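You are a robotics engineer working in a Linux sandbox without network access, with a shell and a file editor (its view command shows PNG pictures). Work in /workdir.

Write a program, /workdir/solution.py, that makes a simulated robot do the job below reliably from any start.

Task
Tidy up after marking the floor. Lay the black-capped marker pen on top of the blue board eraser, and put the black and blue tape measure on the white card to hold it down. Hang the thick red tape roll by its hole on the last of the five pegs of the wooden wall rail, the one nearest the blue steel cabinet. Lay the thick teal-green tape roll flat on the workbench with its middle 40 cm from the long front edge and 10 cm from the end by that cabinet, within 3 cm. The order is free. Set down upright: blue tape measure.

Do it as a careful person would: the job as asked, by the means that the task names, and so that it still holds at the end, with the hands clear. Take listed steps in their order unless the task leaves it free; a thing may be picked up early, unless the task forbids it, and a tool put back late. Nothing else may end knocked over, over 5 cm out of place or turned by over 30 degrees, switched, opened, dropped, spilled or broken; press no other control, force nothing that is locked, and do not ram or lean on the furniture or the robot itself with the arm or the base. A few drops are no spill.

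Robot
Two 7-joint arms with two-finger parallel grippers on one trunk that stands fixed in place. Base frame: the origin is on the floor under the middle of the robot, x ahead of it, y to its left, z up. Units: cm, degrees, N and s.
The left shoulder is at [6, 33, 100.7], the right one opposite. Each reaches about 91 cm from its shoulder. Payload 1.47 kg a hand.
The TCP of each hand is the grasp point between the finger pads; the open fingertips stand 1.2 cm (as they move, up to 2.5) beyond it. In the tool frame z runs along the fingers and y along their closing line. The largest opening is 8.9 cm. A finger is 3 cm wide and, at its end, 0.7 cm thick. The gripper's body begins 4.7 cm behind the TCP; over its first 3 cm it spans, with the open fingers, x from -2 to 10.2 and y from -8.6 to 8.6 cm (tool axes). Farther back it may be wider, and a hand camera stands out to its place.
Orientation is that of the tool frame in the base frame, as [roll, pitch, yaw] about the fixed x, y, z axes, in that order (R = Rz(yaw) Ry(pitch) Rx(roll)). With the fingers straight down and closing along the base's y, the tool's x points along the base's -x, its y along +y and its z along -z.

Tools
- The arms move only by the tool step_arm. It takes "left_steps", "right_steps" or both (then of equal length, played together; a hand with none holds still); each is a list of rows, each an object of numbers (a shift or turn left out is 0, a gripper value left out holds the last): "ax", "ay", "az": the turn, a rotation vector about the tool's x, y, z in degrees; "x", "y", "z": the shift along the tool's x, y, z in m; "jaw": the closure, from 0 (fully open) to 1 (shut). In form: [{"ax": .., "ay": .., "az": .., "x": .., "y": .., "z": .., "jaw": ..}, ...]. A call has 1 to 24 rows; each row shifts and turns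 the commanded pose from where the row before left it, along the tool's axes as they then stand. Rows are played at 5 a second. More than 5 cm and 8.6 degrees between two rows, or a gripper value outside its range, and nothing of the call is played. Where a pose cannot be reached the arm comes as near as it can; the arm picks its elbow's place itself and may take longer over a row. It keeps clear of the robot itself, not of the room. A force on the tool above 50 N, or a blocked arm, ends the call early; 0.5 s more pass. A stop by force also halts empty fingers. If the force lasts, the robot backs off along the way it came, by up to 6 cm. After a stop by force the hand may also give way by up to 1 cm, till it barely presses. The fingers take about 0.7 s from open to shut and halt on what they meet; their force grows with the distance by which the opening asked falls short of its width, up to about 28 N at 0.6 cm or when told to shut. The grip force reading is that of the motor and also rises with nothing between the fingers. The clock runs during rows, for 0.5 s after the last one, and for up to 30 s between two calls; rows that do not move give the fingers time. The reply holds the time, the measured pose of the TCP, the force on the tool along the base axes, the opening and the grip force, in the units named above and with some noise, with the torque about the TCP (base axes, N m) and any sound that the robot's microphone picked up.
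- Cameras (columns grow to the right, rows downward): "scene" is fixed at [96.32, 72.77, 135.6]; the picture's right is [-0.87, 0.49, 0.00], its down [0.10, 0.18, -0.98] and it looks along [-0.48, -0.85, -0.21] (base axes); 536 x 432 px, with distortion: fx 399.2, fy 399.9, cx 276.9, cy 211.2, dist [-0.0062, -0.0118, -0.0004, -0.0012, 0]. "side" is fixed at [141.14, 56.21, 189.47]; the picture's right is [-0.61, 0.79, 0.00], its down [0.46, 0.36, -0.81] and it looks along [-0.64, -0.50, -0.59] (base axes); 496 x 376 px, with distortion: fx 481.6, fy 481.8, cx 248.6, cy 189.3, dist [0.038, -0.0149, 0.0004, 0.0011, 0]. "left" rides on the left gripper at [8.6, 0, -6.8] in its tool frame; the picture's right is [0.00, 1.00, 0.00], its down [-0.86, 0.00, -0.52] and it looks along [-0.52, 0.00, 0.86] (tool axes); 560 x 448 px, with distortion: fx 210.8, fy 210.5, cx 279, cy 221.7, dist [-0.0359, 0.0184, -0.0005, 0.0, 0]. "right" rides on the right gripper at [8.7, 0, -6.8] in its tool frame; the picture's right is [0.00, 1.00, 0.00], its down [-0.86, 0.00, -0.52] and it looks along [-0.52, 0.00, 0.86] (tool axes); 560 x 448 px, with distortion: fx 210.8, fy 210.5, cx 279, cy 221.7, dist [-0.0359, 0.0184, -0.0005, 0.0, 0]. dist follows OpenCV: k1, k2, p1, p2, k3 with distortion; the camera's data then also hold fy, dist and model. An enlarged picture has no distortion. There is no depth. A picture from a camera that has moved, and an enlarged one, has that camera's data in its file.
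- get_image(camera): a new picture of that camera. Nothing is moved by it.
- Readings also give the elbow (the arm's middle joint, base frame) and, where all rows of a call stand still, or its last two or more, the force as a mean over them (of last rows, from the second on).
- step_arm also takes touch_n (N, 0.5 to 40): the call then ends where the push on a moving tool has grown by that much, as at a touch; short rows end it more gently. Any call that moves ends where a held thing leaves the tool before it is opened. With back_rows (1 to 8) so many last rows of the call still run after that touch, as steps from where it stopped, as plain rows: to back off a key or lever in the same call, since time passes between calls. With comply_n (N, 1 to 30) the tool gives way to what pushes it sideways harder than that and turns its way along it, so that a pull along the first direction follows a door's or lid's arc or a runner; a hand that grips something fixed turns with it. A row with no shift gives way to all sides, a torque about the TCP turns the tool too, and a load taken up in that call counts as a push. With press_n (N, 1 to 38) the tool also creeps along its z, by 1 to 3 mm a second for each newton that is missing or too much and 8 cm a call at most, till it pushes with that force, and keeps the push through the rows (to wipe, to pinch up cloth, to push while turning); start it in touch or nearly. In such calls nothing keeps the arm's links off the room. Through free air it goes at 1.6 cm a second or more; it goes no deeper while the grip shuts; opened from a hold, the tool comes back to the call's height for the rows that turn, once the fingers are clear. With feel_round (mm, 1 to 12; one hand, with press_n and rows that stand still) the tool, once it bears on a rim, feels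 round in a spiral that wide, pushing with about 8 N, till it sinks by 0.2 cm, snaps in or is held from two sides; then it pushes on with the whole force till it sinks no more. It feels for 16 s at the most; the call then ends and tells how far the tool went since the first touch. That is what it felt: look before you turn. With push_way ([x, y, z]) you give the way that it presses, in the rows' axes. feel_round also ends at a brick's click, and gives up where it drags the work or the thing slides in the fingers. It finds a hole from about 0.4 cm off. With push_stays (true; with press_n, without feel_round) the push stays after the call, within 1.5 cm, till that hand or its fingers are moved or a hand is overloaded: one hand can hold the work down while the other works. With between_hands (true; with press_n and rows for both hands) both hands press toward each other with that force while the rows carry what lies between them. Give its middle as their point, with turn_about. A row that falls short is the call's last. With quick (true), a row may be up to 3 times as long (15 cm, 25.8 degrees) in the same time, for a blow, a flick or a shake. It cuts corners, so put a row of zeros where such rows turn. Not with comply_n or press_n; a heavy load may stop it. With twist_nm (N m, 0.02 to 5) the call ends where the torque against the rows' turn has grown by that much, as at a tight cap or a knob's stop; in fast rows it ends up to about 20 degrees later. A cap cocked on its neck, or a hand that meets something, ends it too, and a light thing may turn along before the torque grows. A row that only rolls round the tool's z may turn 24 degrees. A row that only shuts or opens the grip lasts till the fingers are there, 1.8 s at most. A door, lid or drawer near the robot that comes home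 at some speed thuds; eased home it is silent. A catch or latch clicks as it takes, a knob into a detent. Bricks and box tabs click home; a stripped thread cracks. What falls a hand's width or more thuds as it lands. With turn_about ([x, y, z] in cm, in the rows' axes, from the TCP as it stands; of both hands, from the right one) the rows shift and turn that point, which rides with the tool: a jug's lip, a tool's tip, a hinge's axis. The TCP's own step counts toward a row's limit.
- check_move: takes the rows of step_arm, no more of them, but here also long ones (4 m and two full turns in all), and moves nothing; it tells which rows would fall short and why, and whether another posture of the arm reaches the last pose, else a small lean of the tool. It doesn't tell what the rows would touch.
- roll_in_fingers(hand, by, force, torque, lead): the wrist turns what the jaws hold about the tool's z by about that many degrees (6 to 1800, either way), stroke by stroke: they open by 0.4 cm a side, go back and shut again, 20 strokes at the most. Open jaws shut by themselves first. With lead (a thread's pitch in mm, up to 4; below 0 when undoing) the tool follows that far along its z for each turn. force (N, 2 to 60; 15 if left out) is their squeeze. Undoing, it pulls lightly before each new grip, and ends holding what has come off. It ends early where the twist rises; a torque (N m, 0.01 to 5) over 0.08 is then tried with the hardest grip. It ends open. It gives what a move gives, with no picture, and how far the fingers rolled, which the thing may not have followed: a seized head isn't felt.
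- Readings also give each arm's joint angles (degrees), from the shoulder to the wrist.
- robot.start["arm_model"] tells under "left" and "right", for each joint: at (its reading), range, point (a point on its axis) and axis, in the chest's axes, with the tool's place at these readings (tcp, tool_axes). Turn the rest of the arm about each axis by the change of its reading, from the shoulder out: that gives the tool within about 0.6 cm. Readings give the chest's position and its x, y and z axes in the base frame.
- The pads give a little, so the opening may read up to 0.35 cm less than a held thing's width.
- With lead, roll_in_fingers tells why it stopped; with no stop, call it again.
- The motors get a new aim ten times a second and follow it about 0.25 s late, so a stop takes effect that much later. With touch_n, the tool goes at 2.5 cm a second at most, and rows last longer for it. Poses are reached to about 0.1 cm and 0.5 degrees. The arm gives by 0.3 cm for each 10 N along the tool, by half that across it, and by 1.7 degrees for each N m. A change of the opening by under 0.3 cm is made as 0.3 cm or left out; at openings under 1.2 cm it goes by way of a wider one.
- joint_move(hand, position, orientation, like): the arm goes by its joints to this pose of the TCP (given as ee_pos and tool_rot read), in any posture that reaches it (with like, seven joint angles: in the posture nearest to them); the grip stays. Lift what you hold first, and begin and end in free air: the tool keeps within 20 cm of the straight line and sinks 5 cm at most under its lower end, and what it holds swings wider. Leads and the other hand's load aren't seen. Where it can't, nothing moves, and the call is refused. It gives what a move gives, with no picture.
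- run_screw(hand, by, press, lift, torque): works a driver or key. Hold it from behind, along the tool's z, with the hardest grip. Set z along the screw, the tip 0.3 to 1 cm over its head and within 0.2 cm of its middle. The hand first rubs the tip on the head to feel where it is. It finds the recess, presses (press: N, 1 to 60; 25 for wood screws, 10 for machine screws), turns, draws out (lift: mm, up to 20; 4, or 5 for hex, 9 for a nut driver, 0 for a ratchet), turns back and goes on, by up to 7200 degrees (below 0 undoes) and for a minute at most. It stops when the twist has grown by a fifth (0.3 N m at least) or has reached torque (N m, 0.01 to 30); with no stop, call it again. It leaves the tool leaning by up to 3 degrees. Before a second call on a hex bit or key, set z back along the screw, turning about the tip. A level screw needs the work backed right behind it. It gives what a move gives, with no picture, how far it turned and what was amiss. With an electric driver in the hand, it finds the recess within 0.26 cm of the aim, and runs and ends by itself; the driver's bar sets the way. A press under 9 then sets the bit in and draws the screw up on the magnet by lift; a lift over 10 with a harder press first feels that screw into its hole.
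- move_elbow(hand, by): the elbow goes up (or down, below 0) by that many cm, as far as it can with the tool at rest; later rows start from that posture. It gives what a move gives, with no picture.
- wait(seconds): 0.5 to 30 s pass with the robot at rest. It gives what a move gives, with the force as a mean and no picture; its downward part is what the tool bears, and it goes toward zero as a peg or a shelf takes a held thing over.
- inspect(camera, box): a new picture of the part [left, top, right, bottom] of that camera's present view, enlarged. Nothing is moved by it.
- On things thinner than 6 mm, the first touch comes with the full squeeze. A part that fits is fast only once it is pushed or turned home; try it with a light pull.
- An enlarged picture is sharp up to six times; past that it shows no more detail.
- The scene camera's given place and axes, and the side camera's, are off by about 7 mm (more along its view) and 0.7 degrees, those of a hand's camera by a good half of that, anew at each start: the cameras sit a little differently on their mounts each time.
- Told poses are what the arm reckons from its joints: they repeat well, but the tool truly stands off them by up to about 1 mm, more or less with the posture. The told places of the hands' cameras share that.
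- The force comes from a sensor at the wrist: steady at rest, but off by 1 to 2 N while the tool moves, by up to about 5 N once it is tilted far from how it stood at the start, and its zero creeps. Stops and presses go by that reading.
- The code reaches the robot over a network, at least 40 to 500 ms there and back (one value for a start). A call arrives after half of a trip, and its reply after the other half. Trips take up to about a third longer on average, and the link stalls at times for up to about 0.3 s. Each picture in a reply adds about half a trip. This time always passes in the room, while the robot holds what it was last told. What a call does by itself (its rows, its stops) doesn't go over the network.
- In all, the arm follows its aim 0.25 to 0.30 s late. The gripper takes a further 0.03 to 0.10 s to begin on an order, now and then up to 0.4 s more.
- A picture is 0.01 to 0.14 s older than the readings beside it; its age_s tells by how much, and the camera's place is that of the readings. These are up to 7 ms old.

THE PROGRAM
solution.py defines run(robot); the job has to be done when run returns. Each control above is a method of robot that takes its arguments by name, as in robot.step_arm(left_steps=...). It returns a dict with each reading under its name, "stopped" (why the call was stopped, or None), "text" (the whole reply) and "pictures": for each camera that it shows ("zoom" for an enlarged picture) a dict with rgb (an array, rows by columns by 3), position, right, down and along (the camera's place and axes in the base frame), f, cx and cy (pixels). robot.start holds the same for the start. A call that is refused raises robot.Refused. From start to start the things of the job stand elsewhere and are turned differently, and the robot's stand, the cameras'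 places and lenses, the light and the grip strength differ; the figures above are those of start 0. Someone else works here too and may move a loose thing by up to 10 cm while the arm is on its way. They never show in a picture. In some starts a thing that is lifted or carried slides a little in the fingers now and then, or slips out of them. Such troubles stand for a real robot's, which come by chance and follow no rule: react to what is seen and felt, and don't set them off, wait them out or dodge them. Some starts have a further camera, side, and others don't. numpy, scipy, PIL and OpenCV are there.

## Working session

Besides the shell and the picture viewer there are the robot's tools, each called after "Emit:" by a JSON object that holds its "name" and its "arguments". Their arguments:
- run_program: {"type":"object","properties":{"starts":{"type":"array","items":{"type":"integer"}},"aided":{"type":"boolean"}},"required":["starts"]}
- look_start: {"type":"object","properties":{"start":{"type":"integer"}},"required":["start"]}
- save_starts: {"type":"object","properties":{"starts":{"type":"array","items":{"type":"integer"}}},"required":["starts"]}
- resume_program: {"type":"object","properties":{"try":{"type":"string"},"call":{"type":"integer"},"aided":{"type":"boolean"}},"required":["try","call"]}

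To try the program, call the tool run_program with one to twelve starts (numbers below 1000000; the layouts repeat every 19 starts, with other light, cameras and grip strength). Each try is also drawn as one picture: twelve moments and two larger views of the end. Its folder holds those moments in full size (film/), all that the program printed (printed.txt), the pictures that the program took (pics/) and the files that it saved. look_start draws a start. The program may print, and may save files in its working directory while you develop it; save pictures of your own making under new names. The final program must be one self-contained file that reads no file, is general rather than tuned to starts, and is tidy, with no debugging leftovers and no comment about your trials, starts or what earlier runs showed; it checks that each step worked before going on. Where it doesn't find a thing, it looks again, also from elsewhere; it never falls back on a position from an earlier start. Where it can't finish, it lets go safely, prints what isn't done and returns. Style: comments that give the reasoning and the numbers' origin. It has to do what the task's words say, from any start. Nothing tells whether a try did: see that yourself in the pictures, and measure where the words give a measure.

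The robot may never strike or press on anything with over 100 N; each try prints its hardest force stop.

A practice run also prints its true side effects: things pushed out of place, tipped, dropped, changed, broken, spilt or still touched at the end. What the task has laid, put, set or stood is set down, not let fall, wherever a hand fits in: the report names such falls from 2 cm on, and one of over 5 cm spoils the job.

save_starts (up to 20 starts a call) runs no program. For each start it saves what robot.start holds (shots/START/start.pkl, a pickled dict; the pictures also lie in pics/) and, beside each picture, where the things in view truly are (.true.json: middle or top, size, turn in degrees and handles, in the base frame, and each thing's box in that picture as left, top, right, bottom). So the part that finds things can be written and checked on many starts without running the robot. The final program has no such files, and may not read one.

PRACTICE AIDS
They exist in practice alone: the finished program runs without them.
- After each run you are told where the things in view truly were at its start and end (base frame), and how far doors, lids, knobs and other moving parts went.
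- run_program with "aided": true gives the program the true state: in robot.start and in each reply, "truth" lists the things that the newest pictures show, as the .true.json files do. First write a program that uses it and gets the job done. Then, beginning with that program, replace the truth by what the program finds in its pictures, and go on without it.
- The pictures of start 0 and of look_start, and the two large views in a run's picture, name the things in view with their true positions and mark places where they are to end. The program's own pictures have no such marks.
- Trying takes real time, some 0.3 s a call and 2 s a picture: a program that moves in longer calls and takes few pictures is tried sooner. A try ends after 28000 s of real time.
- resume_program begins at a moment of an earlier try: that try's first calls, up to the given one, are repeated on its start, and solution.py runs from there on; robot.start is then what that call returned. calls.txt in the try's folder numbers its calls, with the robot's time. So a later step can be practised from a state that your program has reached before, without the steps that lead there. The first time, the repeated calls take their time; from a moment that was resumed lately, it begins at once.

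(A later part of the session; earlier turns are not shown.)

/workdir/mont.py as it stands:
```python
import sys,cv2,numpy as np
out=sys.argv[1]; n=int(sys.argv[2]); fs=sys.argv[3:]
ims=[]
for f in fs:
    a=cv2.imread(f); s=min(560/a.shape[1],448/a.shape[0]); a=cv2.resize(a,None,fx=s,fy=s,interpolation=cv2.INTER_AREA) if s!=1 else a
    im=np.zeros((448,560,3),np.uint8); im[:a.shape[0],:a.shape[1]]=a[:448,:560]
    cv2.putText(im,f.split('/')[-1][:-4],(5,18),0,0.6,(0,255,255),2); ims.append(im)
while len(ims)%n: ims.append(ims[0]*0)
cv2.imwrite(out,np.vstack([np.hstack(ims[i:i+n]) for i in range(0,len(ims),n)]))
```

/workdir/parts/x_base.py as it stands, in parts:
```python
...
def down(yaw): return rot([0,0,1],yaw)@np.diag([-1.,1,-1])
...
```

Emit:
{"name": "run_program", "arguments": {"starts": [0]}}

```text
start 0: the program ran to its end; ended at 49 s after 30 calls; force stops 0; side effects: none; picture: runs/004_start0/film.png
truly, at the start (base frame, cm): marker pen middle [38.2, 1.7, 90.9], turned 46.0 degrees; board eraser middle [46.4, -5.2, 91.5], turned 135.0 degrees; tape measure middle [56.1, -22.0, 93.3], turned 176.0 degrees; index card middle [69.0, 4.9, 90.1], turned -106.0 degrees; floor tape roll middle [72.6, -16.8, 92.5], turned -172.0 degrees; fifth tape peg top [89.4, -32.9, 130.6], turned -135.0 degrees; floor tape roll middle [49.3, 11.4, 92.5], turned 128.0 degrees; workbench top top [143.2, 44.2, 90.0], turned 135.0 degrees
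truly, at the end (base frame, cm): marker pen middle [38.2, 1.7, 90.9], turned 46.0 degrees; board eraser middle [46.4, -5.2, 91.5], turned 135.0 degrees; tape measure middle [56.1, -22.0, 93.3], turned 176.0 degrees; index card middle [69.0, 4.9, 90.1], turned -106.0 degrees; floor tape roll middle [72.6, -16.8, 92.5], turned -172.0 degrees; fifth tape peg top [89.4, -32.9, 130.6], turned -135.0 degrees; floor tape roll middle [49.3, 11.4, 92.5], turned 128.0 degrees
 [-24.4   0.3  59.5  74.2  -0.3 105.6 125. ] [35.6, 0.4, -0.9, 73.8, 0.1, 105.9, 124.5] dq 267.0 dt 6.1 None [ 42.03  -7.99 122.05]
 124.4]
right_ee_pos: [42.05, -8.02, 122.01]
right_tool_rot: [179.8, 0.0, -89.8]
right_ft_force: [-0.1, 0.3, -0.1]
right_wrist_torque: [-0.02, -0.02, 0.0]
right_opening: 8.88
right_gripper_force: 0.1
right_joint angles: [35.6, 0.4, -0.9, 73.8, 0.1, 105.9, 124.5]
right_elbow: [10.5, -29.91, 130.01]
chest position: [-0.01, -0.0, 100.71]
chest axes: [[1.0, 0.0, 0.0], [0.0, 1.0, 0.0], [0.0, 0.0, 1.0]]
jm left [ 42  22 122] [41.95, 21.98, 121.96] [ 82.1 -64.5 -52.5 117.4  -0.5  71.5 124. ] [62.2, -43.7, -50.4, 116.3, 24.2, 76.7, 103.5] dq 246.0 dt 5.7 None [ 41.93  21.96 121.99]
jaw 0 8.88 0.2 [-0.5, 0.0, 0.2] None 12.8
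jaw 0.5 4.48 0.0 [-0.4, 0.0, 0.2] None 14.9
jaw 0.75 2.16 0.0 [-0.5, 0.0, 0.2] None 16.9
jm right [ 42  -8 122] [42.03, -8.01, 121.96] [-24.4   0.3  59.5  74.2  -0.3 105.6  35. ] [34.2, 0.3, 0.7, 74.1, -0.2, 105.7, 34.7] dq 90.0 dt 3.7 None [ 42.03  -7.98 121.96]
jaw 0 8.83 0.1 [-0.3, 0.0, 0.2] None 22.7
jm left [ 37.8  51.4 113.1] [37.81, 51.41, 113.1] [-30. -20.  -0. 110.  -0.  90.  -0.] [-31.0, -20.1, 0.7, 110.1, 0.5, 89.9, -0.4] dq 104.0 dt 3.0 None [ 37.86  51.34 113.1 ]
jm right [ 56 -22 108] [56.0, -22.02, 108.01] [16.8  6.8 -4.8 90.3  0.6 83.  16. ] [21.1, 7.0, -9.5, 90.0, 1.3, 83.3, 15.5] dq 22.0 dt 1.5 None [ 55.99 -21.98 108.02]
jm right [ 55 -10 104] [55.0, -9.97, 103.96] [ 32.4  23.    0.1  74.6 -16.   94.4 -53. ] [32.1, 23.0, 0.6, 74.6, -16.1, 94.4, -53.0] dq 68.0 dt 2.6 None [ 54.98  -9.93 104.  ]
jm right [ 56 -22 120] [55.95, -22.01, 120.04] [ 14.2  15.7  -2.5  57.8   0.7 106.6  12. ] [17.9, 15.5, -7.5, 58.1, 2.0, 106.3, 11.3] dq 64.0 dt 2.9 None [ 55.98 -21.98 120.06]
jm right [ 56 -22 120] [55.95, -21.97, 120.01] [  14.2   15.7   -2.5   57.8    0.7  106.6 -148. ] [13.6, 15.8, -1.8, 57.6, 0.6, 106.7, -147.8] dq 159.0 dt 4.1 None [ 56.01 -22.05 119.99]
jm right [ 56 -22 120] [55.98, -21.97, 120.0] [ 14.2  15.7  -2.5  57.8   0.7 106.6 132. ] [14.9, 15.8, -3.2, 57.7, 0.8, 106.7, 131.9] dq 280.0 dt 6.4 None [ 55.96 -21.88 119.93]
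jm right [ 57 -34 108] [56.99, -34.02, 108.03] [-6.5  6.2  0.8 91.4 10.  82.7 87. ] [1.0, 6.3, -7.2, 91.3, 10.9, 83.0, 86.5] dq 45.0 dt 1.9 None [ 57.   -33.92 108.05]
jm right [ 40 -10 130] [39.99, -9.92, 130.02] [ 3.460e+01  8.800e+00 -7.000e-01  4.670e+01  1.000e-01  1.246e+02
  3.400e+01] [31.6, 8.5, 3.2, 47.1, -0.5, 124.2, 34.5] dq 52.0 dt 2.9 None [ 40.01  -9.95 130.  ]
```

```bash
cd /workdir/runs/004_start0/pics; ls *.png | tr '\n' ' '; python3 /workdir/mont.py /workdir/v/m.png 3 $(ls *zoom.png) $(ls *right.png | tail -1) $(ls *scene.png | tail -1)
```

```text
000_left.png 000_right.png 000_scene.png 000_side.png 006_left.png 007_zoom.png 009_left.png 010_zoom.png 013_left.png 014_zoom.png 016_left.png 017_zoom.png 022_zoom.png 025_right.png 026_zoom.png 033_right.png 034_zoom.png 036_right.png 037_scene.png 
```

View /workdir/v/m.png

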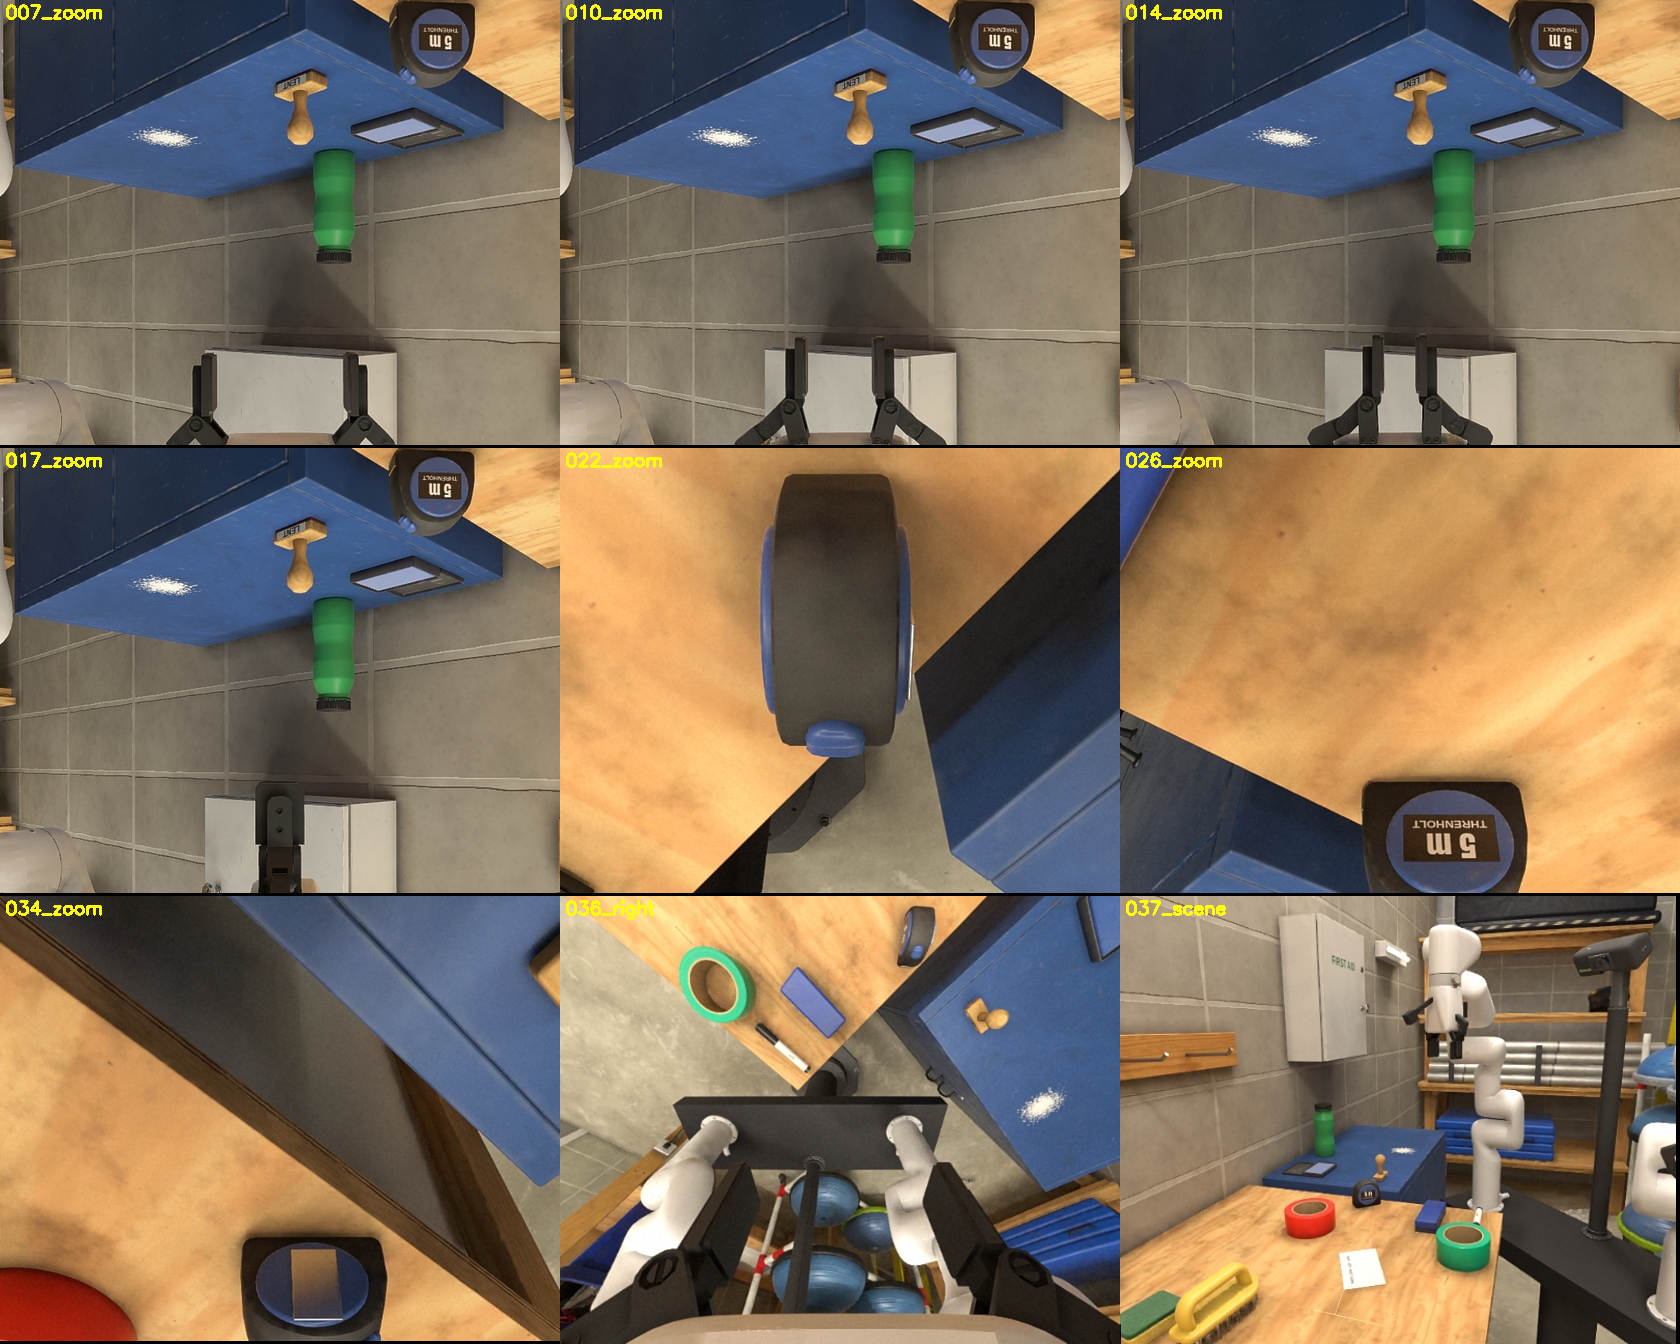

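```bash
cd /workdir; cat > parts/00_head.py <<'E'
"""Tidy the workbench: marker on the eraser, tape measure on the card, red roll on the last peg,
teal roll on its spot.

Things are found by fitting their outlines to the hand cameras' pictures. Every move is planned in
a model of the arms and the room, and every step is checked by the grip, the wrist force and a
fresh look. Lengths are cm, angles degrees; poses are 4x4 matrices in the base frame.
"""
import itertools

import cv2
import numpy as np
from scipy import ndimage
from scipy.optimize import least_squares
from scipy.spatial.transform import Rotation

HANDS = ("left", "right")
UP = np.array([0.0, 0.0, 1.0])


class Trouble(Exception):
    """A step did not work; the job looks again and goes on from what it then sees."""


E
cat > parts/10_geometry.py <<'E'
# ---------------------------------------------------------------------------------------------
# Geometry. The helpers take arrays, so that many poses are weighed at once.
# ---------------------------------------------------------------------------------------------

def turn(axis, degrees):
    """Rotation matrices about the coordinate axis 0, 1 or 2."""
    angle = np.radians(np.asarray(degrees, float))
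    i, j = (axis + 1) % 3, (axis + 2) % 3
    R = np.zeros(angle.shape + (3, 3))
    R[..., axis, axis] = 1
    R[..., i, i] = R[..., j, j] = np.cos(angle)
    R[..., j, i], R[..., i, j] = np.sin(angle), -np.sin(angle)
    return R


def Rx(degrees):
    return turn(0, degrees)


def Ry(degrees):
    return turn(1, degrees)


def Rz(degrees):
    return turn(2, degrees)


def pose(position=(0, 0, 0), R=np.eye(3)):
    position = np.asarray(position, float)
    M = np.zeros(np.broadcast_shapes(position.shape[:-1], R.shape[:-2]) + (4, 4))
    M[..., :3, :3], M[..., :3, 3], M[..., 3, 3] = R, position, 1
    return M


def shifted(M, by):
    """The pose moved along the base axes."""
    return pose(M[..., :3, 3] + by, M[..., :3, :3])


def apply(M, points):
    """Points (n, 3) given in the frame M, in the frame that M is given in."""
    return np.asarray(points, float) @ M[..., :3, :3].mT + M[..., None, :3, 3]


def unit(v):
    v = np.asarray(v, float)
    return v / np.maximum(np.linalg.norm(v, axis=-1, keepdims=True), 1e-9)


def heading(v):
    return np.degrees(np.arctan2(v[1], v[0]))


def angle_between(A, B):
    return np.degrees(Rotation.from_matrix(A[:3, :3].T @ B[:3, :3]).magnitude())


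def between(A, B, shares):
    """Poses on the straight way from A to B."""
    shares = np.asarray(shares, float)[:, None]
    swing = Rotation.from_matrix(A[:3, :3].T @ B[:3, :3]).as_rotvec()
    return pose(A[:3, 3] + shares * (B[:3, 3] - A[:3, 3]),
                A[:3, :3] @ Rotation.from_rotvec(shares * swing).as_matrix())


def grid(*axes):
    return np.array(list(itertools.product(*axes)), float)


inv, norm = np.linalg.inv, np.linalg.norm
DOWN = Ry(180)  # fingers straight down, closing along y


E
cat > parts/20_arm.py <<'E'
# ---------------------------------------------------------------------------------------------
# The arms
# ---------------------------------------------------------------------------------------------

class Arm:
    """Kinematics from robot.start["arm_model"]. Joints alternate about z and y when all are zero."""

    def __init__(self, name, start):
        model = start["arm_model"][name]
        back, points, axes = np.eye(4), [], []
        for at, point, axis in zip(model["at"], model["point"], model["axis"]):
            points.append(apply(back, [point])[0])
            axes.append(back[:3, :3] @ unit(axis))
            R = Rotation.from_rotvec(-np.radians(at) * unit(axis)).as_matrix()
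            back = back @ pose(point - R @ point, R)
        self.name = name
        self.sign = np.sign([axis[1] + axis[2] for axis in axes])  # the left arm reads mirrored
        self.limits = np.sort(np.array(model["range"]) * self.sign[:, None], axis=1)
        self.shoulder = points[0] + start["chest position"]
        self.upper = (points[3] - points[0]) * [1, 0, 1]
        self.fore = (points[5] - points[3]) * [1, 0, 1]
        self.hand = (apply(back, [model["tcp"]])[0] - points[5]) * [1, 0, 1]
        self.tool = np.round(back[:3, :3] @ np.transpose(model["tool_axes"]))
        self.straight = heading(self.upper[[2, 0]]) - heading(self.fore[[2, 0]])  # elbow, stretched

    def links(self, q):
        """Poses of the upper arm, the forearm, the wrist and the tool."""
        q = np.asarray(q, float)
        R3 = Rz(q[..., 0]) @ Ry(q[..., 1]) @ Rz(q[..., 2])
        R4 = R3 @ Ry(q[..., 3])
        R6 = R4 @ Rz(q[..., 4]) @ Ry(q[..., 5])
        elbow = self.shoulder + R3 @ self.upper
        wrist = elbow + R4 @ self.fore
        return (pose(self.shoulder, R3), pose(elbow, R4), pose(wrist, R6),
                pose(wrist + R6 @ self.hand, R6 @ Rz(q[..., 6]) @ self.tool))

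    def tool_at(self, q):
        return self.links(q)[3]

    def balls(self, q):
        """The arm as a chain of balls, shoulder to flange: centres (..., 12, 3) and radii."""
        upper, fore, wrist, _ = self.links(q)
        along = np.array([0.3, 0.55, 0.8])[:, None]
        centres = [apply(upper, np.vstack([[0, 0, 0], along * UP * self.upper[2], self.upper])),
                   apply(fore, along * UP * self.fore[2] + [self.fore[0], 0, 0]),
                   apply(wrist, [[0, 0, 0]] + [[self.hand[0], 0, z] for z in (0, 7, 14)])]
        return np.concatenate(centres, -2), np.array([8, 7, 7, 7, 8, 6, 6, 6, 6.5, 5.5, 5, 5])

    def solve(self, M, q7):
        """Both postures (..., 2, 7) that reach the pose with the last joint at q7; nan if none.

        The last joint fixes the wrist's place, its distance fixes the elbow, and the elbow swings
        about the shoulder-wrist line until the forearm is square to the wrist's bending axis."""
        R6 = M[..., :3, :3] @ self.tool.T @ Rz(-q7)
        wrist = M[..., :3, 3] - R6 @ self.hand - self.shoulder
        a, b, d = norm(self.upper), norm(self.fore), norm(wrist, axis=-1)
        found = []
        with np.errstate(invalid="ignore", divide="ignore"):
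            q4 = self.straight + np.degrees(np.arccos((d * d - a * a - b * b) / (2 * a * b)))
            lean = heading(np.moveaxis(self.upper + Ry(q4) @ self.fore, -1, 0)[[2, 0]])
            line, bend = unit(wrist), R6[..., 1]
            dot = (line * bend).sum(-1)
            across = unit(bend - dot[..., None] * line)
            cos = (-dot / np.tan(np.radians(q4 - lean)) / np.sqrt(1 - dot * dot))[..., None]
            for side in (1, -1):
                out = cos * across + side * np.sqrt(1 - cos * cos) * np.cross(line, across)
                R3 = np.stack([out, np.cross(line, out), line], -1) @ Ry(-lean)
                W = (R3 @ Ry(q4)).mT @ R6
                q = np.degrees(np.stack([
                    np.arctan2(R3[..., 1, 2], R3[..., 0, 2]), np.arccos(R3[..., 2, 2].clip(-1, 1)),
                    np.arctan2(R3[..., 2, 1], -R3[..., 2, 0]), np.radians(q4),
                    np.arctan2(-W[..., 0, 1], W[..., 1, 1]), np.arctan2(-W[..., 2, 0], W[..., 2, 2]),
                    np.radians(q7) + 0 * q4], -1))
                # The shoulder reaches each attitude in two ways; take the untwisted one.
                twisted = np.abs(q[..., 2]) > 90
                q[twisted] = q[twisted] * [1, -1, 1, 1, 1, 1, 1] + [180, 0, 180, 0, 0, 0, 0]
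                q[..., 3] -= 90  # the elbow's range is not centred on zero
                found.append((q + 180) % 360 - 180 + [0, 0, 0, 90, 0, 0, 0])
        return np.stack(found, -2)

    def strain(self, q):
        """Cost of postures: 0 for an easy one, inf near a joint's end or at full stretch, where
        the robot's own solver would swing the elbow about or fall short."""
        room = np.minimum(q - self.limits[:, 0], self.limits[:, 1] - q).min(-1)
        bent = q[..., 3] - self.straight
        cost = (np.maximum(0, 25 - room) / 12) ** 2 + (np.maximum(0, 42 - bent) / 14) ** 2 \
            + (q[..., 2] / 70) ** 2 + (q[..., 4] / 70) ** 2 + (np.maximum(0, bent - 110) / 20) ** 2
        elbow_sinks = np.abs(q[..., 1]) > 85
        return np.where((room > 7) & (bent > 14) & ~elbow_sinks, cost, np.inf)

    def posture(self, M):
        """The easiest posture for each pose, and its cost."""
        # The arm lies in one plane, and reaches farthest, with the wrist's offset on the
        # shoulder's side of the tool's axis; postures round that one are tried too.
        axes = M[..., :3, :3] @ self.tool.T
        toward = (axes.mT @ (self.shoulder - M[..., :3, 3])[..., None])[..., 0]
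        plain = -heading(np.moveaxis(toward, -1, 0))
        q7 = plain[..., None] + [0, -2, 2, -5, 5, -9, 9, -14, 14, -22, 22, -34, 34, -50, 50]
        q = self.solve(M[..., None, :, :], q7).reshape(M.shape[:-2] + (-1, 7))
        cost = self.strain(q)
        best = cost.argmin(-1)[..., None]
        return np.take_along_axis(q, best[..., None], -2)[..., 0, :], cost.min(-1)


E
cat > t1.py <<'E'
import pickle,time
for f in ('00_head','10_geometry','20_arm'): exec(open(f'parts/{f}.py').read())
np.set_printoptions(precision=1,suppress=True,linewidth=150)
d=pickle.load(open('shots/0/start.pkl','rb'))
A=Arm('right',d)
M=pose([50,0,95],Rz(np.arange(0,360,40))@DOWN)
q,c=A.posture(M); print(np.c_[q,c], np.abs(A.tool_at(q)-M).max())
for r in (16,20,25,30,60,66,68,69): print(r,*A.posture(pose([6+r,-33,93],Rz(180)@DOWN)))
t=time.time(); A.posture(pose(np.zeros((1000,3))+[50,0,95],DOWN)); print(time.time()-t)
E
python3 t1.py
python3 - <<'E'
# mast position from the hand picture
import json,numpy as np,cv2
def ray(j,u,v):
    c=json.load(open(j)); K=np.array([[c['f'],0,c['cx']],[0,c['fy'],c['cy']],[0,0,1]])
    x,y=cv2.undistortPoints(np.array([[[u,v]]],float),K,np.array(c['dist'],float))[0,0]
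    d=np.array(c['right'])*x+np.array(c['down'])*y+c['along']; return np.array(c['position']),d/np.linalg.norm(d)
p,d=ray('/workdir/runs/004_start0/pics/036_right.json',254,268); print('mast foot',p+d*(74-p[2])/d[2])
for u,v in [(115,206),(386,206),(150,272),(372,272)]:
    p,d=ray('/workdir/runs/004_start0/pics/036_right.json',u,v); print('plate',p+d*(74-p[2])/d[2])
for u,v in [(452,68),(530,50),(490,42),(480,340)]:
    p,d=ray('/workdir/runs/004_start0/pics/037_scene.json',u,v); print('head',p+d*(0-p[1])/d[1])
E
```

```text
[[  36.9   16.1   -0.    99.4    0.    64.5 -143.1    0. ]
 [  91.9   34.   -69.5   97.7   33.3   72.2  154.9    1.4]
 [  36.9   16.1    0.    99.4   -0.    64.5  136.9    0. ]
 [  36.9   16.1    0.    99.4    0.    64.5   96.9    0. ]
 [  36.9   16.1    0.    99.4    0.    64.5   56.9    0. ]
 [  36.9   16.1    0.    99.4    0.    64.5   16.9    0. ]
 [  36.9   16.1   -0.    99.4    0.    64.5  -23.1    0. ]
 [  36.9   16.1   -0.    99.4    0.    64.5  -63.1    0. ]
 [  36.9   16.1   -0.    99.4    0.    64.5 -103.1    0. ]] 2.842170943040401e-14
16 [-39.6 -82.9  28.5 168.2  28.3  93.3 -34. ] 4.481447971851116
20 [ 43.  -71.8 -34.2 163.9 -32.4  85.2  34. ] 3.2946810683348056
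25 [  0.  -44.7   0.  159.9   0.   64.9   0. ] 1.9223818552375036
30 [  0.  -32.    0.  152.4   0.   59.6   0. ] 0.9479482762527314
60 [ 0.  26.9  0.  87.   0.  66.1  0. ] 0.0
66 [ 0.  41.4  0.  63.8  0.  74.8  0. ] 0.006106176814291105
68 [ 0.  48.1  0.  52.5  0.  79.4  0. ] 0.7836730635283902
69 [ 0.  52.5  0.  44.8  0.  82.6  0. ] 2.0570293585224406
0.032354116439819336
mast foot [-10.99247164   0.25920759  74.        ]
plate [16.99924033 45.79152192 74.        ]
plate [ 16.96775046 -45.77630731  74.        ]
plate [-13.54973712  43.58383777  74.        ]
plate [-13.31750889 -47.9786651   74.        ]
head [  2.80850562   0.         150.31938597]
head [-32.09375181   0.         157.93479703]
head [-12.17990735   0.         158.19074702]
head [-23.65856295   0.          64.85404378]
```

```bash
cd /workdir; cat > parts/30_things.py <<'E'
# ---------------------------------------------------------------------------------------------
# The things, the gripper and the room
# ---------------------------------------------------------------------------------------------

# Length, width and height of each thing as it normally lies or stands; its own axes run the same.
SIZE = {"red roll": (11.6, 11.6, 5.0), "teal roll": (11.0, 11.0, 5.0), "tape measure": (7.2, 3.2, 6.7),
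        "marker": (13.5, 1.8, 1.8), "eraser": (12.2, 5.2, 3.0), "card": (12.7, 7.6, 0.2)}
HALF = {name: np.array(size) / 2 for name, size in SIZE.items()}
ROLLS = ("red roll", "teal roll")
HOLE = 3.8  # radius of a roll's 3 inch core
TEAL_SPOT = (40.0, 10.0)  # from the front edge and from the end, as the task gives them
WIDEST = 8.9
FINGER = 1.5  # half a finger's width


def ring(radius, heights, count=24):
    angle = np.linspace(0, 2 * np.pi, count, endpoint=False)
    return np.array([[radius * np.cos(a), radius * np.sin(a), z] for z in heights for a in angle])


def hull_points(name):
    """Points on a thing's outside, for keeping it clear of others."""
    half = HALF[name]
    if name in ROLLS:
        return ring(half[0], (-half[2], half[2]), 16)
    return grid(np.linspace(-1, 1, 5), (-1, 1), (-1, 1)) * half


def gap_to_thing(name, M, points):
    """About how far the points are outside the thing; negative inside."""
    local, half = (points - M[:3, 3]) @ M[:3, :3], HALF[name]
    if name in ROLLS:
        radial = norm(local[..., :2], axis=-1)
        return np.maximum(np.maximum(radial - half[0], HOLE - radial), np.abs(local[..., 2]) - half[2])
    return (np.abs(local) - half).max(-1)


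def half_height(name, M):
    """From a thing's middle down to its lowest point."""
    up, half = np.abs(M[..., 2, :3]), HALF[name]
    if name in ROLLS:
        return half[0] * norm(up[..., :2], axis=-1) + half[2] * up[..., 2]
    if name == "marker":
        return half[0] * up[..., 0] + half[2]
    return up @ half


def fingertip(opening):
    """The fingers swing on an arc: 1.2 cm beyond the TCP when open, 2.5 when nearly shut."""
    return np.interp(opening, (2.5, 4.5, 7.0, WIDEST), (2.5, 2.4, 1.9, 1.2))


def finger_points(opening):
    """Corners of both pads; they are 4.3 long and thicken from 0.7 to 1.5 just behind the tip."""
    outline = ((0, 0), (0.7, 0), (1.5, 0.9), (1.5, 2.6), (0, 2.6), (1.5, 4.3), (0, 4.3))
    return np.array([[x, side * (opening / 2 + out), fingertip(opening) - back]
                     for x in (-FINGER, 0, FINGER) for side in (-1, 1) for out, back in outline])


def body_points(opening):
    """The finger links, the palm from 4.7 behind the TCP on, and the camera on its +x side."""
    links = [[x, side * min(opening / 2 + out, 8.6), fingertip(opening) - back]
             for x in (-1.3, 1.3) for side in (-1, 1) for out, back in ((2.1, 5), (3.7, 5.8), (5.2, 6.5))]
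    return np.vstack([links, grid((-2, 0, 2), (-4, -2, 0, 2, 4), (-4.7,)),
                      grid((5, 7.6, 10.2), (-2.6, 0, 2.6), (-4.7,)), grid((11.2,), (-2.6, 2.6), (-7, -11)),
                      grid((-4, 4), (-5.5, 0, 5.5), (-8, -11))])


def gripper_points(opening):
    return np.vstack([finger_points(opening), body_points(opening)])


GRIPPER_BALLS = np.array([[0, 0, -8.0], [7.5, 0, -7.5], [0, 0, -1.0]]), np.array([6.5, 4.0, 4.0])
# The robot's camera mast with its head, behind and between the shoulders.
MAST_BALLS = (np.array([[-11, 0, z] for z in range(90, 150, 6)] + [[-11, 0, 152], [-2, 0, 152]], float),
              np.array([4.0] * 10 + [9, 8]))

# Parts of the room that the arms stay out of, as lowest and highest corner in the bench's frame:
# x from the front edge to the wall, y from the cabinet's end along the bench, z up from its top.
FAR = 500
KEEP_OUT = {
    "wall": ((71, -FAR, -FAR), (FAR, FAR, FAR)),
    "rail and pegs": ((57, -FAR, 28), (FAR, FAR, 47)),
    "bottle and first-aid box": ((54, -FAR, -FAR), (FAR, -10, FAR)),
    "tall things along the wall": ((56, 50, -FAR), (FAR, FAR, FAR)),
    "small things on the cabinet": ((15, -FAR, -FAR), (FAR, -10, 9)),
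}
CLUTTER_HEIGHT = 8.0  # taken for whatever else lies on the bench


class Room:
    """What is known of the bench and of what lies on it."""

    def __init__(self):
        self.bench = None  # pose of the top's corner between the front edge and the cabinet's end
        self.things = {}
        self.clutter = np.zeros((0, 2))  # other things' places, in the bench's frame
        self.peg = None  # pose of the peg's bend: x toward the wall, z up

    @property
    def top(self):
        return self.bench[2, 3]

    def local(self, points):
        return (points - self.bench[:3, 3]) @ self.bench[:3, :3]

    def on_bench(self, x, y, z=0.0):
        return apply(self.bench, [[x, y, z]])[0]

    def gap(self, points, skip=()):
        """Free room round each point, the bench's top aside."""
        local = self.local(points)
        gap = np.full(points.shape[:-1], float(FAR))
        for name, (low, high) in KEEP_OUT.items():
            if name not in skip:
                gap = np.minimum(gap, np.maximum(low - local, local - high).max(-1))
        for name, M in self.things.items():
            if name not in skip and name != "card":
                gap = np.minimum(gap, gap_to_thing(name, M, points))
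        low = local[..., 2] < CLUTTER_HEIGHT + 3
        if len(self.clutter) and low.any():
            aside = cKDTree(self.clutter).query(local[low][:, :2])[0] - 1
            gap[low] = np.minimum(gap[low], np.maximum(aside, local[low][:, 2] - CLUTTER_HEIGHT))
        return gap


E
sed -i 's/^from scipy.spatial.transform import Rotation/from scipy.spatial import cKDTree\nfrom scipy.spatial.transform import Rotation/' parts/00_head.py
cat > parts/40_motion.py <<'E'
# ---------------------------------------------------------------------------------------------
# Moving
# ---------------------------------------------------------------------------------------------

class Body:
    """The robot: readings, checked moves, and what each hand holds."""

    def __init__(self, robot, room):
        self.robot, self.room, self.reading = robot, room, robot.start
        self.arms = {hand: Arm(hand, robot.start) for hand in HANDS}
        self.held = {}  # hand -> (name, pose in the tool's frame, opening when it was gripped)

    def tool(self, hand):
        R = Rotation.from_euler("xyz", self.reading[hand + "_tool_rot"], degrees=True).as_matrix()
        return pose(self.reading[hand + "_ee_pos"], R)

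    def joints(self, hand):
        return np.array(self.reading[hand + "_joint angles"]) * self.arms[hand].sign

    def opening(self, hand):
        return self.reading[hand + "_opening"]

    def balls(self, hand, q):
        arm = self.arms[hand]
        centres, radii = arm.balls(q)
        return (np.concatenate([centres, apply(arm.tool_at(q), GRIPPER_BALLS[0])], -2),
                np.concatenate([radii, GRIPPER_BALLS[1]]))

    def arm_gap(self, hand, q, others=True):
        """Free room round the arm's links in each posture: to the room and to the robot itself."""
        def apart(a, ra, b, rb):
            return (norm(a[..., :, None, :] - b[..., None, :, :], axis=-1) - ra[:, None] - rb).min((-1, -2))

        centres, radii = self.balls(hand, q)
        links, link_radii = centres[..., 1:12, :], radii[1:12]
        gap = np.minimum(self.room.gap(links), links[..., 2] - self.room.top)
        gap = np.minimum((gap - link_radii).min(-1), apart(centres, radii, *MAST_BALLS))
        column = self.arms[hand].shoulder - np.outer([0, 8, 16], UP)
        gap = np.minimum(gap, apart(centres[..., 8:, :], radii[8:], column, np.array([8, 6.5, 6.5])))
        gap = np.minimum(gap, apart(centres[..., 10:, :], radii[10:], centres[..., 1:4, :], radii[1:4]))
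        if others:
            other = HANDS[hand == "left"]
            gap = np.minimum(gap, apart(centres, radii, *self.balls(other, self.joints(other))) - 3)
        return gap

    def hand_gap(self, hand, M):
        """Free room round the gripper, and round what it holds, in each pose."""
        points = gripper_points(self.opening(hand))
        if hand in self.held:
            name, in_hand, _ = self.held[hand]
            points = np.vstack([points, apply(in_hand, hull_points(name))])
        points = apply(M, points)
        return np.minimum(self.room.gap(points), points[..., 2] - self.room.top).min(-1)

    def note(self, hand, reply):
        """Keep the readings, and notice a thing that has left the fingers."""
        self.reading = reply
        if hand in self.held and self.opening(hand) < self.held[hand][2] - 0.8:
            raise Trouble(f"the {self.held.pop(hand)[0]} slipped out of the fingers")
        return reply["stopped"]

    def glide(self, hand, goal, row=4.0, touch=None):
        """Go straight to the pose, in rows of that length. With touch, stop at that force and
        tell whether it came; without, anything that ends the move early is a trouble."""
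        start = self.tool(hand)
        count = int(max(norm(goal[:3, 3] - start[:3, 3]) / row, angle_between(start, goal) / 7)) + 1
        way = between(start, goal, np.linspace(0, 1, count + 1))
        steps = inv(way[:-1]) @ way[1:]
        turns = Rotation.from_matrix(steps[:, :3, :3]).as_rotvec(degrees=True)
        rows = [dict(zip(("x", "y", "z", "ax", "ay", "az"), map(float, (*step[:3, 3] / 100, *swing))))
                for step, swing in zip(steps, turns)]
        guard = {} if touch is None else {"touch_n": touch}
        for first in range(0, count, 24):
            stopped = self.note(hand, self.robot.step_arm(**{hand + "_steps": rows[first:first + 24]}, **guard))
            if stopped and touch is not None:
                return True
            if stopped:
                raise Trouble(f"the {hand} arm was stopped: {stopped}")
        if norm(self.tool(hand)[:3, 3] - goal[:3, 3]) > 1.0 or angle_between(self.tool(hand), goal) > 4:
            raise Trouble(f"the {hand} arm fell short of its pose")
        return False

    def set_opening(self, hand, opening):
        row = {"jaw": float(np.clip(1 - opening / WIDEST, 0, 1))}
        self.reading = self.robot.step_arm(**{hand + "_steps": [row]})

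    def swing_is_free(self, hand, a, b):
        """Whether the straight way in joint space is clear. It may begin or end tighter than the
        usual margin, but must not get tighter than its ends on the way."""
        q = np.linspace(a, b, int(np.abs(b - a).max() / 2) + 3)
        for gap, margin in ((self.arm_gap(hand, q), 1.0), (self.hand_gap(hand, self.arms[hand].tool_at(q)), 2.0)):
            if gap.min() < min(margin, gap[0] - 0.2, gap[-1] - 0.2):
                return False
        return True

    def route(self, hand, goal):
        """Postures that lead to the goal: directly, or by way of higher, drawn-in ones."""
        arm, start = self.arms[hand], self.joints(hand)

        def detours(q):
            M = arm.tool_at(q)
            inward = unit((arm.shoulder - M[:3, 3]) * [1, 1, 0])
            vias, costs = arm.posture(shifted(M, grid((5, 11, 18), (0, 7, 15)) @ [UP, inward]))
            return list(vias[np.isfinite(costs)])

        firsts, lasts = detours(start), detours(goal)
        tucked = [np.array([q[0], -10, 0, 85, 0, 105, q[6]]) for q in (start, goal)]
        ways = [[]] + [[via] for via in firsts + lasts + tucked] \
            + [list(pair) for pair in itertools.product(firsts + tucked[:1], lasts + tucked[1:])]

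        def length(way):
            tcp = arm.tool_at(np.array([start, *way, goal]))[:, :3, 3]
            return norm(np.diff(tcp, axis=0), axis=1).sum() + 5 * len(way) \
                + 0.1 * np.abs(np.diff([start, *way, goal], axis=0)).max(1).sum()

        known = {}

        def free(a, b):
            key = a.tobytes() + b.tobytes()
            if key not in known:
                known[key] = self.swing_is_free(hand, a, b)
            return known[key]

        for way in sorted(ways, key=length):
            if all(free(a, b) for a, b in itertools.pairwise([start, *way, goal])):
                return way + [goal]
        raise Trouble(f"no free way for the {hand} arm")

    def swing(self, hand, goal):
        """One joint move; it is halved where the tool would stray too far for joint_move."""
        arm, start = self.arms[hand], self.joints(hand)
        tcp = arm.tool_at(np.linspace(start, goal, 15))[:, :3, 3]
        strays = norm(tcp - np.linspace(tcp[0], tcp[-1], 15), axis=1).max() > 14
        sinks = tcp[:, 2].min() < min(tcp[0, 2], tcp[-1, 2]) - 3
        if strays or sinks:
            self.swing(hand, (start + goal) / 2)
            self.swing(hand, goal)
            return
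        M = arm.tool_at(goal)
        try:
            reply = self.robot.joint_move(
                hand=hand, position=M[:3, 3].tolist(), like=(goal * arm.sign).tolist(),
                orientation=Rotation.from_matrix(M[:3, :3]).as_euler("xyz", degrees=True).tolist())
        except self.robot.Refused as refusal:
            raise Trouble(f"the {hand} arm's move was refused: {refusal}") from None
        if self.note(hand, reply):
            raise Trouble(f"the {hand} arm was stopped: {reply['stopped']}")

    def travel(self, hand, goal):
        """Go through free air to a posture, with the other arm out of the way."""
        self.park(HANDS[hand == "left"])
        for q in self.route(hand, goal):
            self.swing(hand, q)

    def park(self, hand):
        """Draw the arm in, high up, and turn it away from the other one."""
        outward, now = (1 if hand == "left" else -1), self.joints(hand)
        choices = np.array([[outward * away, -35, 0, 105, 0, 110, now[6]] for away in (50, 35, 20, 0)])
        gaps = np.minimum(self.arm_gap(hand, choices, others=False),
                          self.hand_gap(hand, self.arms[hand].tool_at(choices)))
        goal = choices[np.minimum(gaps, 3).argmax()]
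        if norm(self.arms[hand].tool_at(goal)[:3, 3] - self.tool(hand)[:3, 3]) > 3:
            for q in self.route(hand, goal):
                self.swing(hand, q)


E
cat > parts/50_plan.py <<'E'
# ---------------------------------------------------------------------------------------------
# Choosing grips and goals
# ---------------------------------------------------------------------------------------------

class Grips:
    """Ways to hold a thing: tool poses in the thing's frame, with the width between the pads, the
    opening to come in with, and a cost for being less sure than the best one."""

    def __init__(self, name):
        half, rows = HALF[name], []
        if name in ROLLS:
            # A roll is wider than the jaws, so its wall is pinched. The flat inner pad bears on
            # the round core with its two edges.
            inner = np.sqrt(HOLE ** 2 - FINGER ** 2)
            wall = pose([0, (inner + half[0]) / 2, half[2] - 0.8], DOWN)
            for around, flip, tilt in grid(range(0, 360, 15), (0, 180), (0, -12, 12, -24, 24)):
                rows.append((pose(R=Rz(around)) @ wall @ pose(R=Rz(flip) @ Ry(tilt)),
                             half[0] - inner, 4.8, (tilt / 14) ** 2))
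        elif name == "marker":
            # The tips end just above the bench, so that they reach well below the barrel's middle.
            for flip, tilt in grid((0, 180), (0, -10, 10, -20, 20)):
                lowest = fingertip(2) * np.cos(np.radians(tilt)) + FINGER * abs(np.sin(np.radians(tilt)))
                rows.append((pose([0, 0, lowest + 0.25 - half[2]], DOWN @ Rz(flip) @ Ry(tilt)),
                             1.8, 5.0, (tilt / 8) ** 2))
        else:
            # Across its faces by choice; end to end where those cannot be reached.
            for around, tilt in grid((0, 90, 180, 270), (0, -15, 15, -25, 25, -35, 35, -45, 45, -55, 55)):
                endwise = around % 180 > 0
                rows.append((pose(R=DOWN @ Rz(around) @ Ry(tilt)) @ pose([0, 0, -0.8]),
                             6.8 if endwise else 3.1, WIDEST if endwise else 6.5, (tilt / 35) ** 2 + 3 * endwise))
        self.tool, self.width, self.opening, self.cost = map(np.array, zip(*rows))


GRIPS = {name: Grips(name) for name in ("red roll", "teal roll", "tape measure", "marker")}
HOVER = 8.0  # over a grip or a goal: the hand camera's axis crosses the tool's about there
SPINS = np.arange(0.0, 360, 15)


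def hover_over(arm, M, height=HOVER):
    """Above the pose, and a little nearer the shoulder where the arm is nearly stretched."""
    out = (M[..., :3, 3] - arm.shoulder) * [1, 1, 0]
    inward = np.interp(norm(out, axis=-1, keepdims=True), (62, 68), (0, 0.3)) * height
    return shifted(M, height * UP - inward * unit(out))


class Planner:
    def __init__(self, body):
        self.body, self.room = body, body.room

    def reach_cost(self, hand, *ways, skip=()):
        """Cost of passing straight through these poses (each an array of choices) in one posture."""
        arm = self.body.arms[hand]
        q, cost = arm.posture(np.stack(ways))
        cost = cost.max(0)
        live = np.isfinite(cost)
        q = q[:, live]
        flips = np.abs(q[..., 6] - q[0, :, 6]).max(0) > 90
        tight = self.body.arm_gap(hand, q, others=False).min(0) < 0
        cost[live] += np.where(flips | tight, np.inf, 0)
        return cost

    def squeeze_cost(self, M, opening, name, at):
        """Cost of the gripper's nearness to the bench and other things, at a grip on a thing that
        lies at `at` and on the way up from there."""
        body = apply(M, body_points(opening))
        points = np.concatenate([apply(M, finger_points(opening)), body], -2)
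        gap = np.minimum.reduce([self.room.gap(points + rise * UP, skip=(name,)).min(-1) for rise in (0, 2.5)])
        gap = np.minimum(gap, body[..., 2].min(-1) - self.room.top)
        scrapes = points[..., 2].min(-1) < self.room.top + 0.15
        return np.where((gap > 0.3) & ~scrapes, np.maximum(0, 2.2 - gap) ** 2, np.inf)

    def low_cost(self, hand, M, opening, name, at):
        cost = self.squeeze_cost(M, opening, name, at)
        live = np.isfinite(cost)
        if live.any():
            cost[live] += self.reach_cost(hand, M[live], hover_over(self.body.arms[hand], M[live]))
        return cost

    def goals(self, name, spot=None):
        """Poses that the thing may end in, and what each costs."""
        room, rest = self.room, HALF[name][2] * UP
        if spot is not None:
            return pose(spot + rest, Rz(SPINS)), 0 * SPINS
        if name == "marker":  # along the eraser, so that all of it is borne
            return room.things["eraser"] @ pose(rest + HALF["eraser"][2] * UP, Rz([0, 180])), np.zeros(2)
        if name == "tape measure":
            return (room.things["card"] @ pose(rest + HALF["card"][2] * UP, Rz(SPINS)),
                    0.4 * np.sin(np.radians(SPINS)) ** 2)
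        if name == "teal roll":
            return pose(room.on_bench(*TEAL_SPOT) + rest, Rz(SPINS)), 0 * SPINS
        # On the peg, with the upper face to the room, wholly behind the bend. It may be held a
        # little askew, since the peg is near the end of the arm's reach.
        spin, yaw, pitch = grid(SPINS, (0, -8, 8, -16, 16, -24, 24), (0, -8)).T
        R = Rz(yaw) @ Ry(pitch) @ Ry(-90) @ Rz(spin)
        return room.peg @ pose([HALF[name][2] + 1.0, 0, 0], R), (yaw / 12) ** 2 + (pitch / 6) ** 2

    def hanging_way(self, goal, grip):
        """Tool poses before the peg, round it, and with the roll resting on it."""
        toward_grip = unit(goal[..., :3, :2] @ grip[:2, 3])
        # The inner finger narrows the hole on its side, and the peg's tip stands up.
        inside = shifted(goal @ grip, 0.8 * toward_grip + 0.6 * UP)
        return (shifted(inside, -10.5 * self.room.peg[:3, 0]), inside,
                shifted(goal @ grip, -(HOLE - 0.4) * UP))

    def goal_costs(self, hand, name, grip, opening, spot=None):
        goals, cost = self.goals(name, spot)
        if name == "red roll" and spot is None:
            way = self.hanging_way(goals, grip)
            # A finger in the top of the hole would lie between the roll and the peg.
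            high = unit(goals[:, :3, :2] @ grip[:2, 3])[:, 2]
            return goals, cost + np.where(high > 0.1, np.inf, self.reach_cost(hand, *way))
        return goals, cost + self.low_cost(hand, goals @ grip, opening, name, goals)

    def choose(self, name, hands=HANDS, spot=None):
        """The cheapest (cost, hand, grip's index) that can both take the thing and put it down."""
        grips, at, best = GRIPS[name], self.room.things[name], (np.inf, None, None)
        for hand in hands:
            cost = grips.cost.copy()
            for opening in np.unique(grips.opening):
                same = grips.opening == opening
                cost[same] += self.low_cost(hand, at @ grips.tool[same], opening, name, at)
            to_put = {}
            for i in np.argsort(cost):
                if cost[i] >= best[0]:
                    break
                # Grips that differ only by a turn about a roll's axis have the same goals.
                kind = i % 10 if name in ROLLS else i
                if kind not in to_put:
                    to_put[kind] = self.goal_costs(hand, name, grips.tool[i], grips.width[i] + 2, spot)[1].min()
                best = min(best, (cost[i] + to_put[kind], hand, i), key=lambda choice: choice[0])
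        return best


E
cat > dev.py <<'E'
import pickle,json,glob,time
import numpy as np
for f in sorted(glob.glob('/workdir/parts/[0-9]*.py')): exec(compile(open(f).read(),f,'exec'))
exec(open('/workdir/parts/x_truth.py').read())
np.set_printoptions(precision=1,suppress=True,linewidth=170)
def load(s):
    d=pickle.load(open(f'/workdir/shots/{s}/start.pkl','rb'))
    d['truth']=[t for f in glob.glob(f'/workdir/shots/{s}/pics/*.true.json') for t in json.load(open(f))['things']]
    return d
class Fake:
    def __init__(s,d): s.start=d
E
cat > parts/x_truth.py <<'E'
def truth_things(truth):
    out={}
    for t in truth:
        n={'marker pen':'marker','board eraser':'eraser','tape measure':'tape measure','index card':'card'}.get(t['name'])
        if t['name']=='floor tape roll': n='red roll' if max(t['size'])>11.3 else 'teal roll'
        if n: out[n]=pose(t['centre'],Rz(t['yaw']+(90 if n=='eraser' else 0)))
    return out
def truth_bench(truth):
    t=[t for t in truth if t['name']=='fifth tape peg'][0]
    R=Rz(t['yaw']+90); c=np.array(t['top'])-R@[66.5,20,0]; c[2]=90
    B=pose(c,R)
    return B,B@pose([61,20,40.2])
E
cat > t2.py <<'E'
exec(open('dev.py').read())
for s in range(19):
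    d=load(s); room=Room(); room.things=truth_things(d['truth']); room.bench,room.peg=truth_bench(d['truth'])
    b=Body(Fake(d),room); P=Planner(b); o=[]; t=time.time()
    for n in ('red roll','tape measure','teal roll','marker'):
        c,h,i=P.choose(n)
        if h is None: o.append(f'{n}: NONE'); room.things.pop(n); continue
        G=GRIPS[n]; g,cs=P.goal_costs(h,n,G.tool[i],G.width[i]+2); j=cs.argmin()
        tilt=np.degrees(np.arccos(-G.tool[i][2,2]))
        o.append(f'{n[:4]} {h[0]} c={c:.1f} tilt={tilt:.0f} w={G.width[i]:.1f}'+(f' sk={P.goals(n)[1][j]:.1f}' if n=='red roll' else ''))
        room.things[n]=g[j]
    print(s,' | '.join(o),round(time.time()-t,1))
E
python3 t2.py
```

```text
0 red  r c=2.8 tilt=12 w=2.3 sk=0.4 | tape r c=0.6 tilt=25 w=3.1 | teal r c=0.0 tilt=0 w=2.0 | mark l c=3.6 tilt=0 w=1.8 0.4
1 red  r c=2.8 tilt=12 w=2.3 sk=0.4 | tape l c=0.3 tilt=15 w=3.1 | teal r c=0.1 tilt=0 w=2.0 | mark r c=3.6 tilt=0 w=1.8 0.4
2 red  l c=0.4 tilt=0 w=2.3 sk=0.4 | tape l c=0.0 tilt=0 w=3.1 | teal l c=0.9 tilt=0 w=2.0 | mark r c=7.2 tilt=10 w=1.8 0.2
3 red  r c=2.8 tilt=12 w=2.3 sk=0.4 | tape l c=0.2 tilt=15 w=3.1 | teal r c=0.8 tilt=12 w=2.0 | mark l c=3.6 tilt=0 w=1.8 0.4
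4 red  r c=1.6 tilt=0 w=2.3 sk=0.4 | tape r c=0.3 tilt=15 w=3.1 | teal r c=0.0 tilt=0 w=2.0 | mark r c=3.6 tilt=0 w=1.8 0.4
5 red  r c=1.6 tilt=0 w=2.3 sk=0.4 | tape r c=0.9 tilt=25 w=3.1 | teal r c=0.0 tilt=0 w=2.0 | mark l c=3.6 tilt=0 w=1.8 0.4
6 red  r c=2.8 tilt=12 w=2.3 sk=0.4 | tape r c=1.7 tilt=35 w=3.1 | teal r c=0.0 tilt=0 w=2.0 | mark l c=3.6 tilt=0 w=1.8 0.4
7 red  r c=1.6 tilt=0 w=2.3 sk=0.4 | tape r c=0.2 tilt=15 w=3.1 | teal r c=0.0 tilt=0 w=2.0 | marker: NONE 0.4
8 red  r c=8.0 tilt=0 w=2.3 sk=4.0 | tape l c=4.1 tilt=35 w=3.1 | teal r c=0.0 tilt=0 w=2.0 | mark r c=3.6 tilt=0 w=1.8 0.4
9 red  l c=0.5 tilt=0 w=2.3 sk=0.4 | tape l c=2.8 tilt=0 w=3.1 | teal l c=0.0 tilt=0 w=2.0 | mark r c=4.2 tilt=0 w=1.8 0.2
10 red  r c=8.0 tilt=0 w=2.3 sk=4.0 | tape l c=0.5 tilt=25 w=3.1 | teal r c=0.3 tilt=0 w=2.0 | mark r c=5.1 tilt=0 w=1.8 0.4
11 red  r c=2.8 tilt=12 w=2.3 sk=0.4 | tape l c=0.9 tilt=25 w=3.1 | teal r c=0.0 tilt=0 w=2.0 | mark r c=3.6 tilt=0 w=1.8 0.3
12 red  l c=0.4 tilt=0 w=2.3 sk=0.4 | tape l c=0.0 tilt=0 w=3.1 | teal l c=0.5 tilt=0 w=2.0 | mark l c=7.4 tilt=0 w=1.8 0.2
13 red  l c=0.5 tilt=0 w=2.3 sk=0.4 | tape l c=0.0 tilt=0 w=3.1 | teal l c=0.0 tilt=0 w=2.0 | mark r c=5.7 tilt=10 w=1.8 0.2
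14 red  r c=8.0 tilt=0 w=2.3 sk=4.0 | tape r c=0.6 tilt=25 w=3.1 | teal r c=0.0 tilt=0 w=2.0 | mark l c=5.3 tilt=0 w=1.8 0.4
15 red  r c=7.9 tilt=0 w=2.3 sk=4.0 | tape r c=3.5 tilt=25 w=6.8 | teal r c=0.0 tilt=0 w=2.0 | mark r c=3.6 tilt=0 w=1.8 0.4
16 red  l c=0.5 tilt=0 w=2.3 sk=0.4 | tape l c=0.0 tilt=0 w=3.1 | teal l c=0.0 tilt=0 w=2.0 | mark r c=4.2 tilt=0 w=1.8 0.2
17 red  l c=0.6 tilt=0 w=2.3 sk=0.4 | tape l c=0.8 tilt=0 w=3.1 | teal l c=0.7 tilt=0 w=2.0 | mark l c=8.5 tilt=0 w=1.8 0.3
18 red roll: NONE | tape l c=2.5 tilt=35 w=3.1 | teal r c=0.7 tilt=12 w=2.0 | mark l c=3.6 tilt=0 w=1.8 0.4
```

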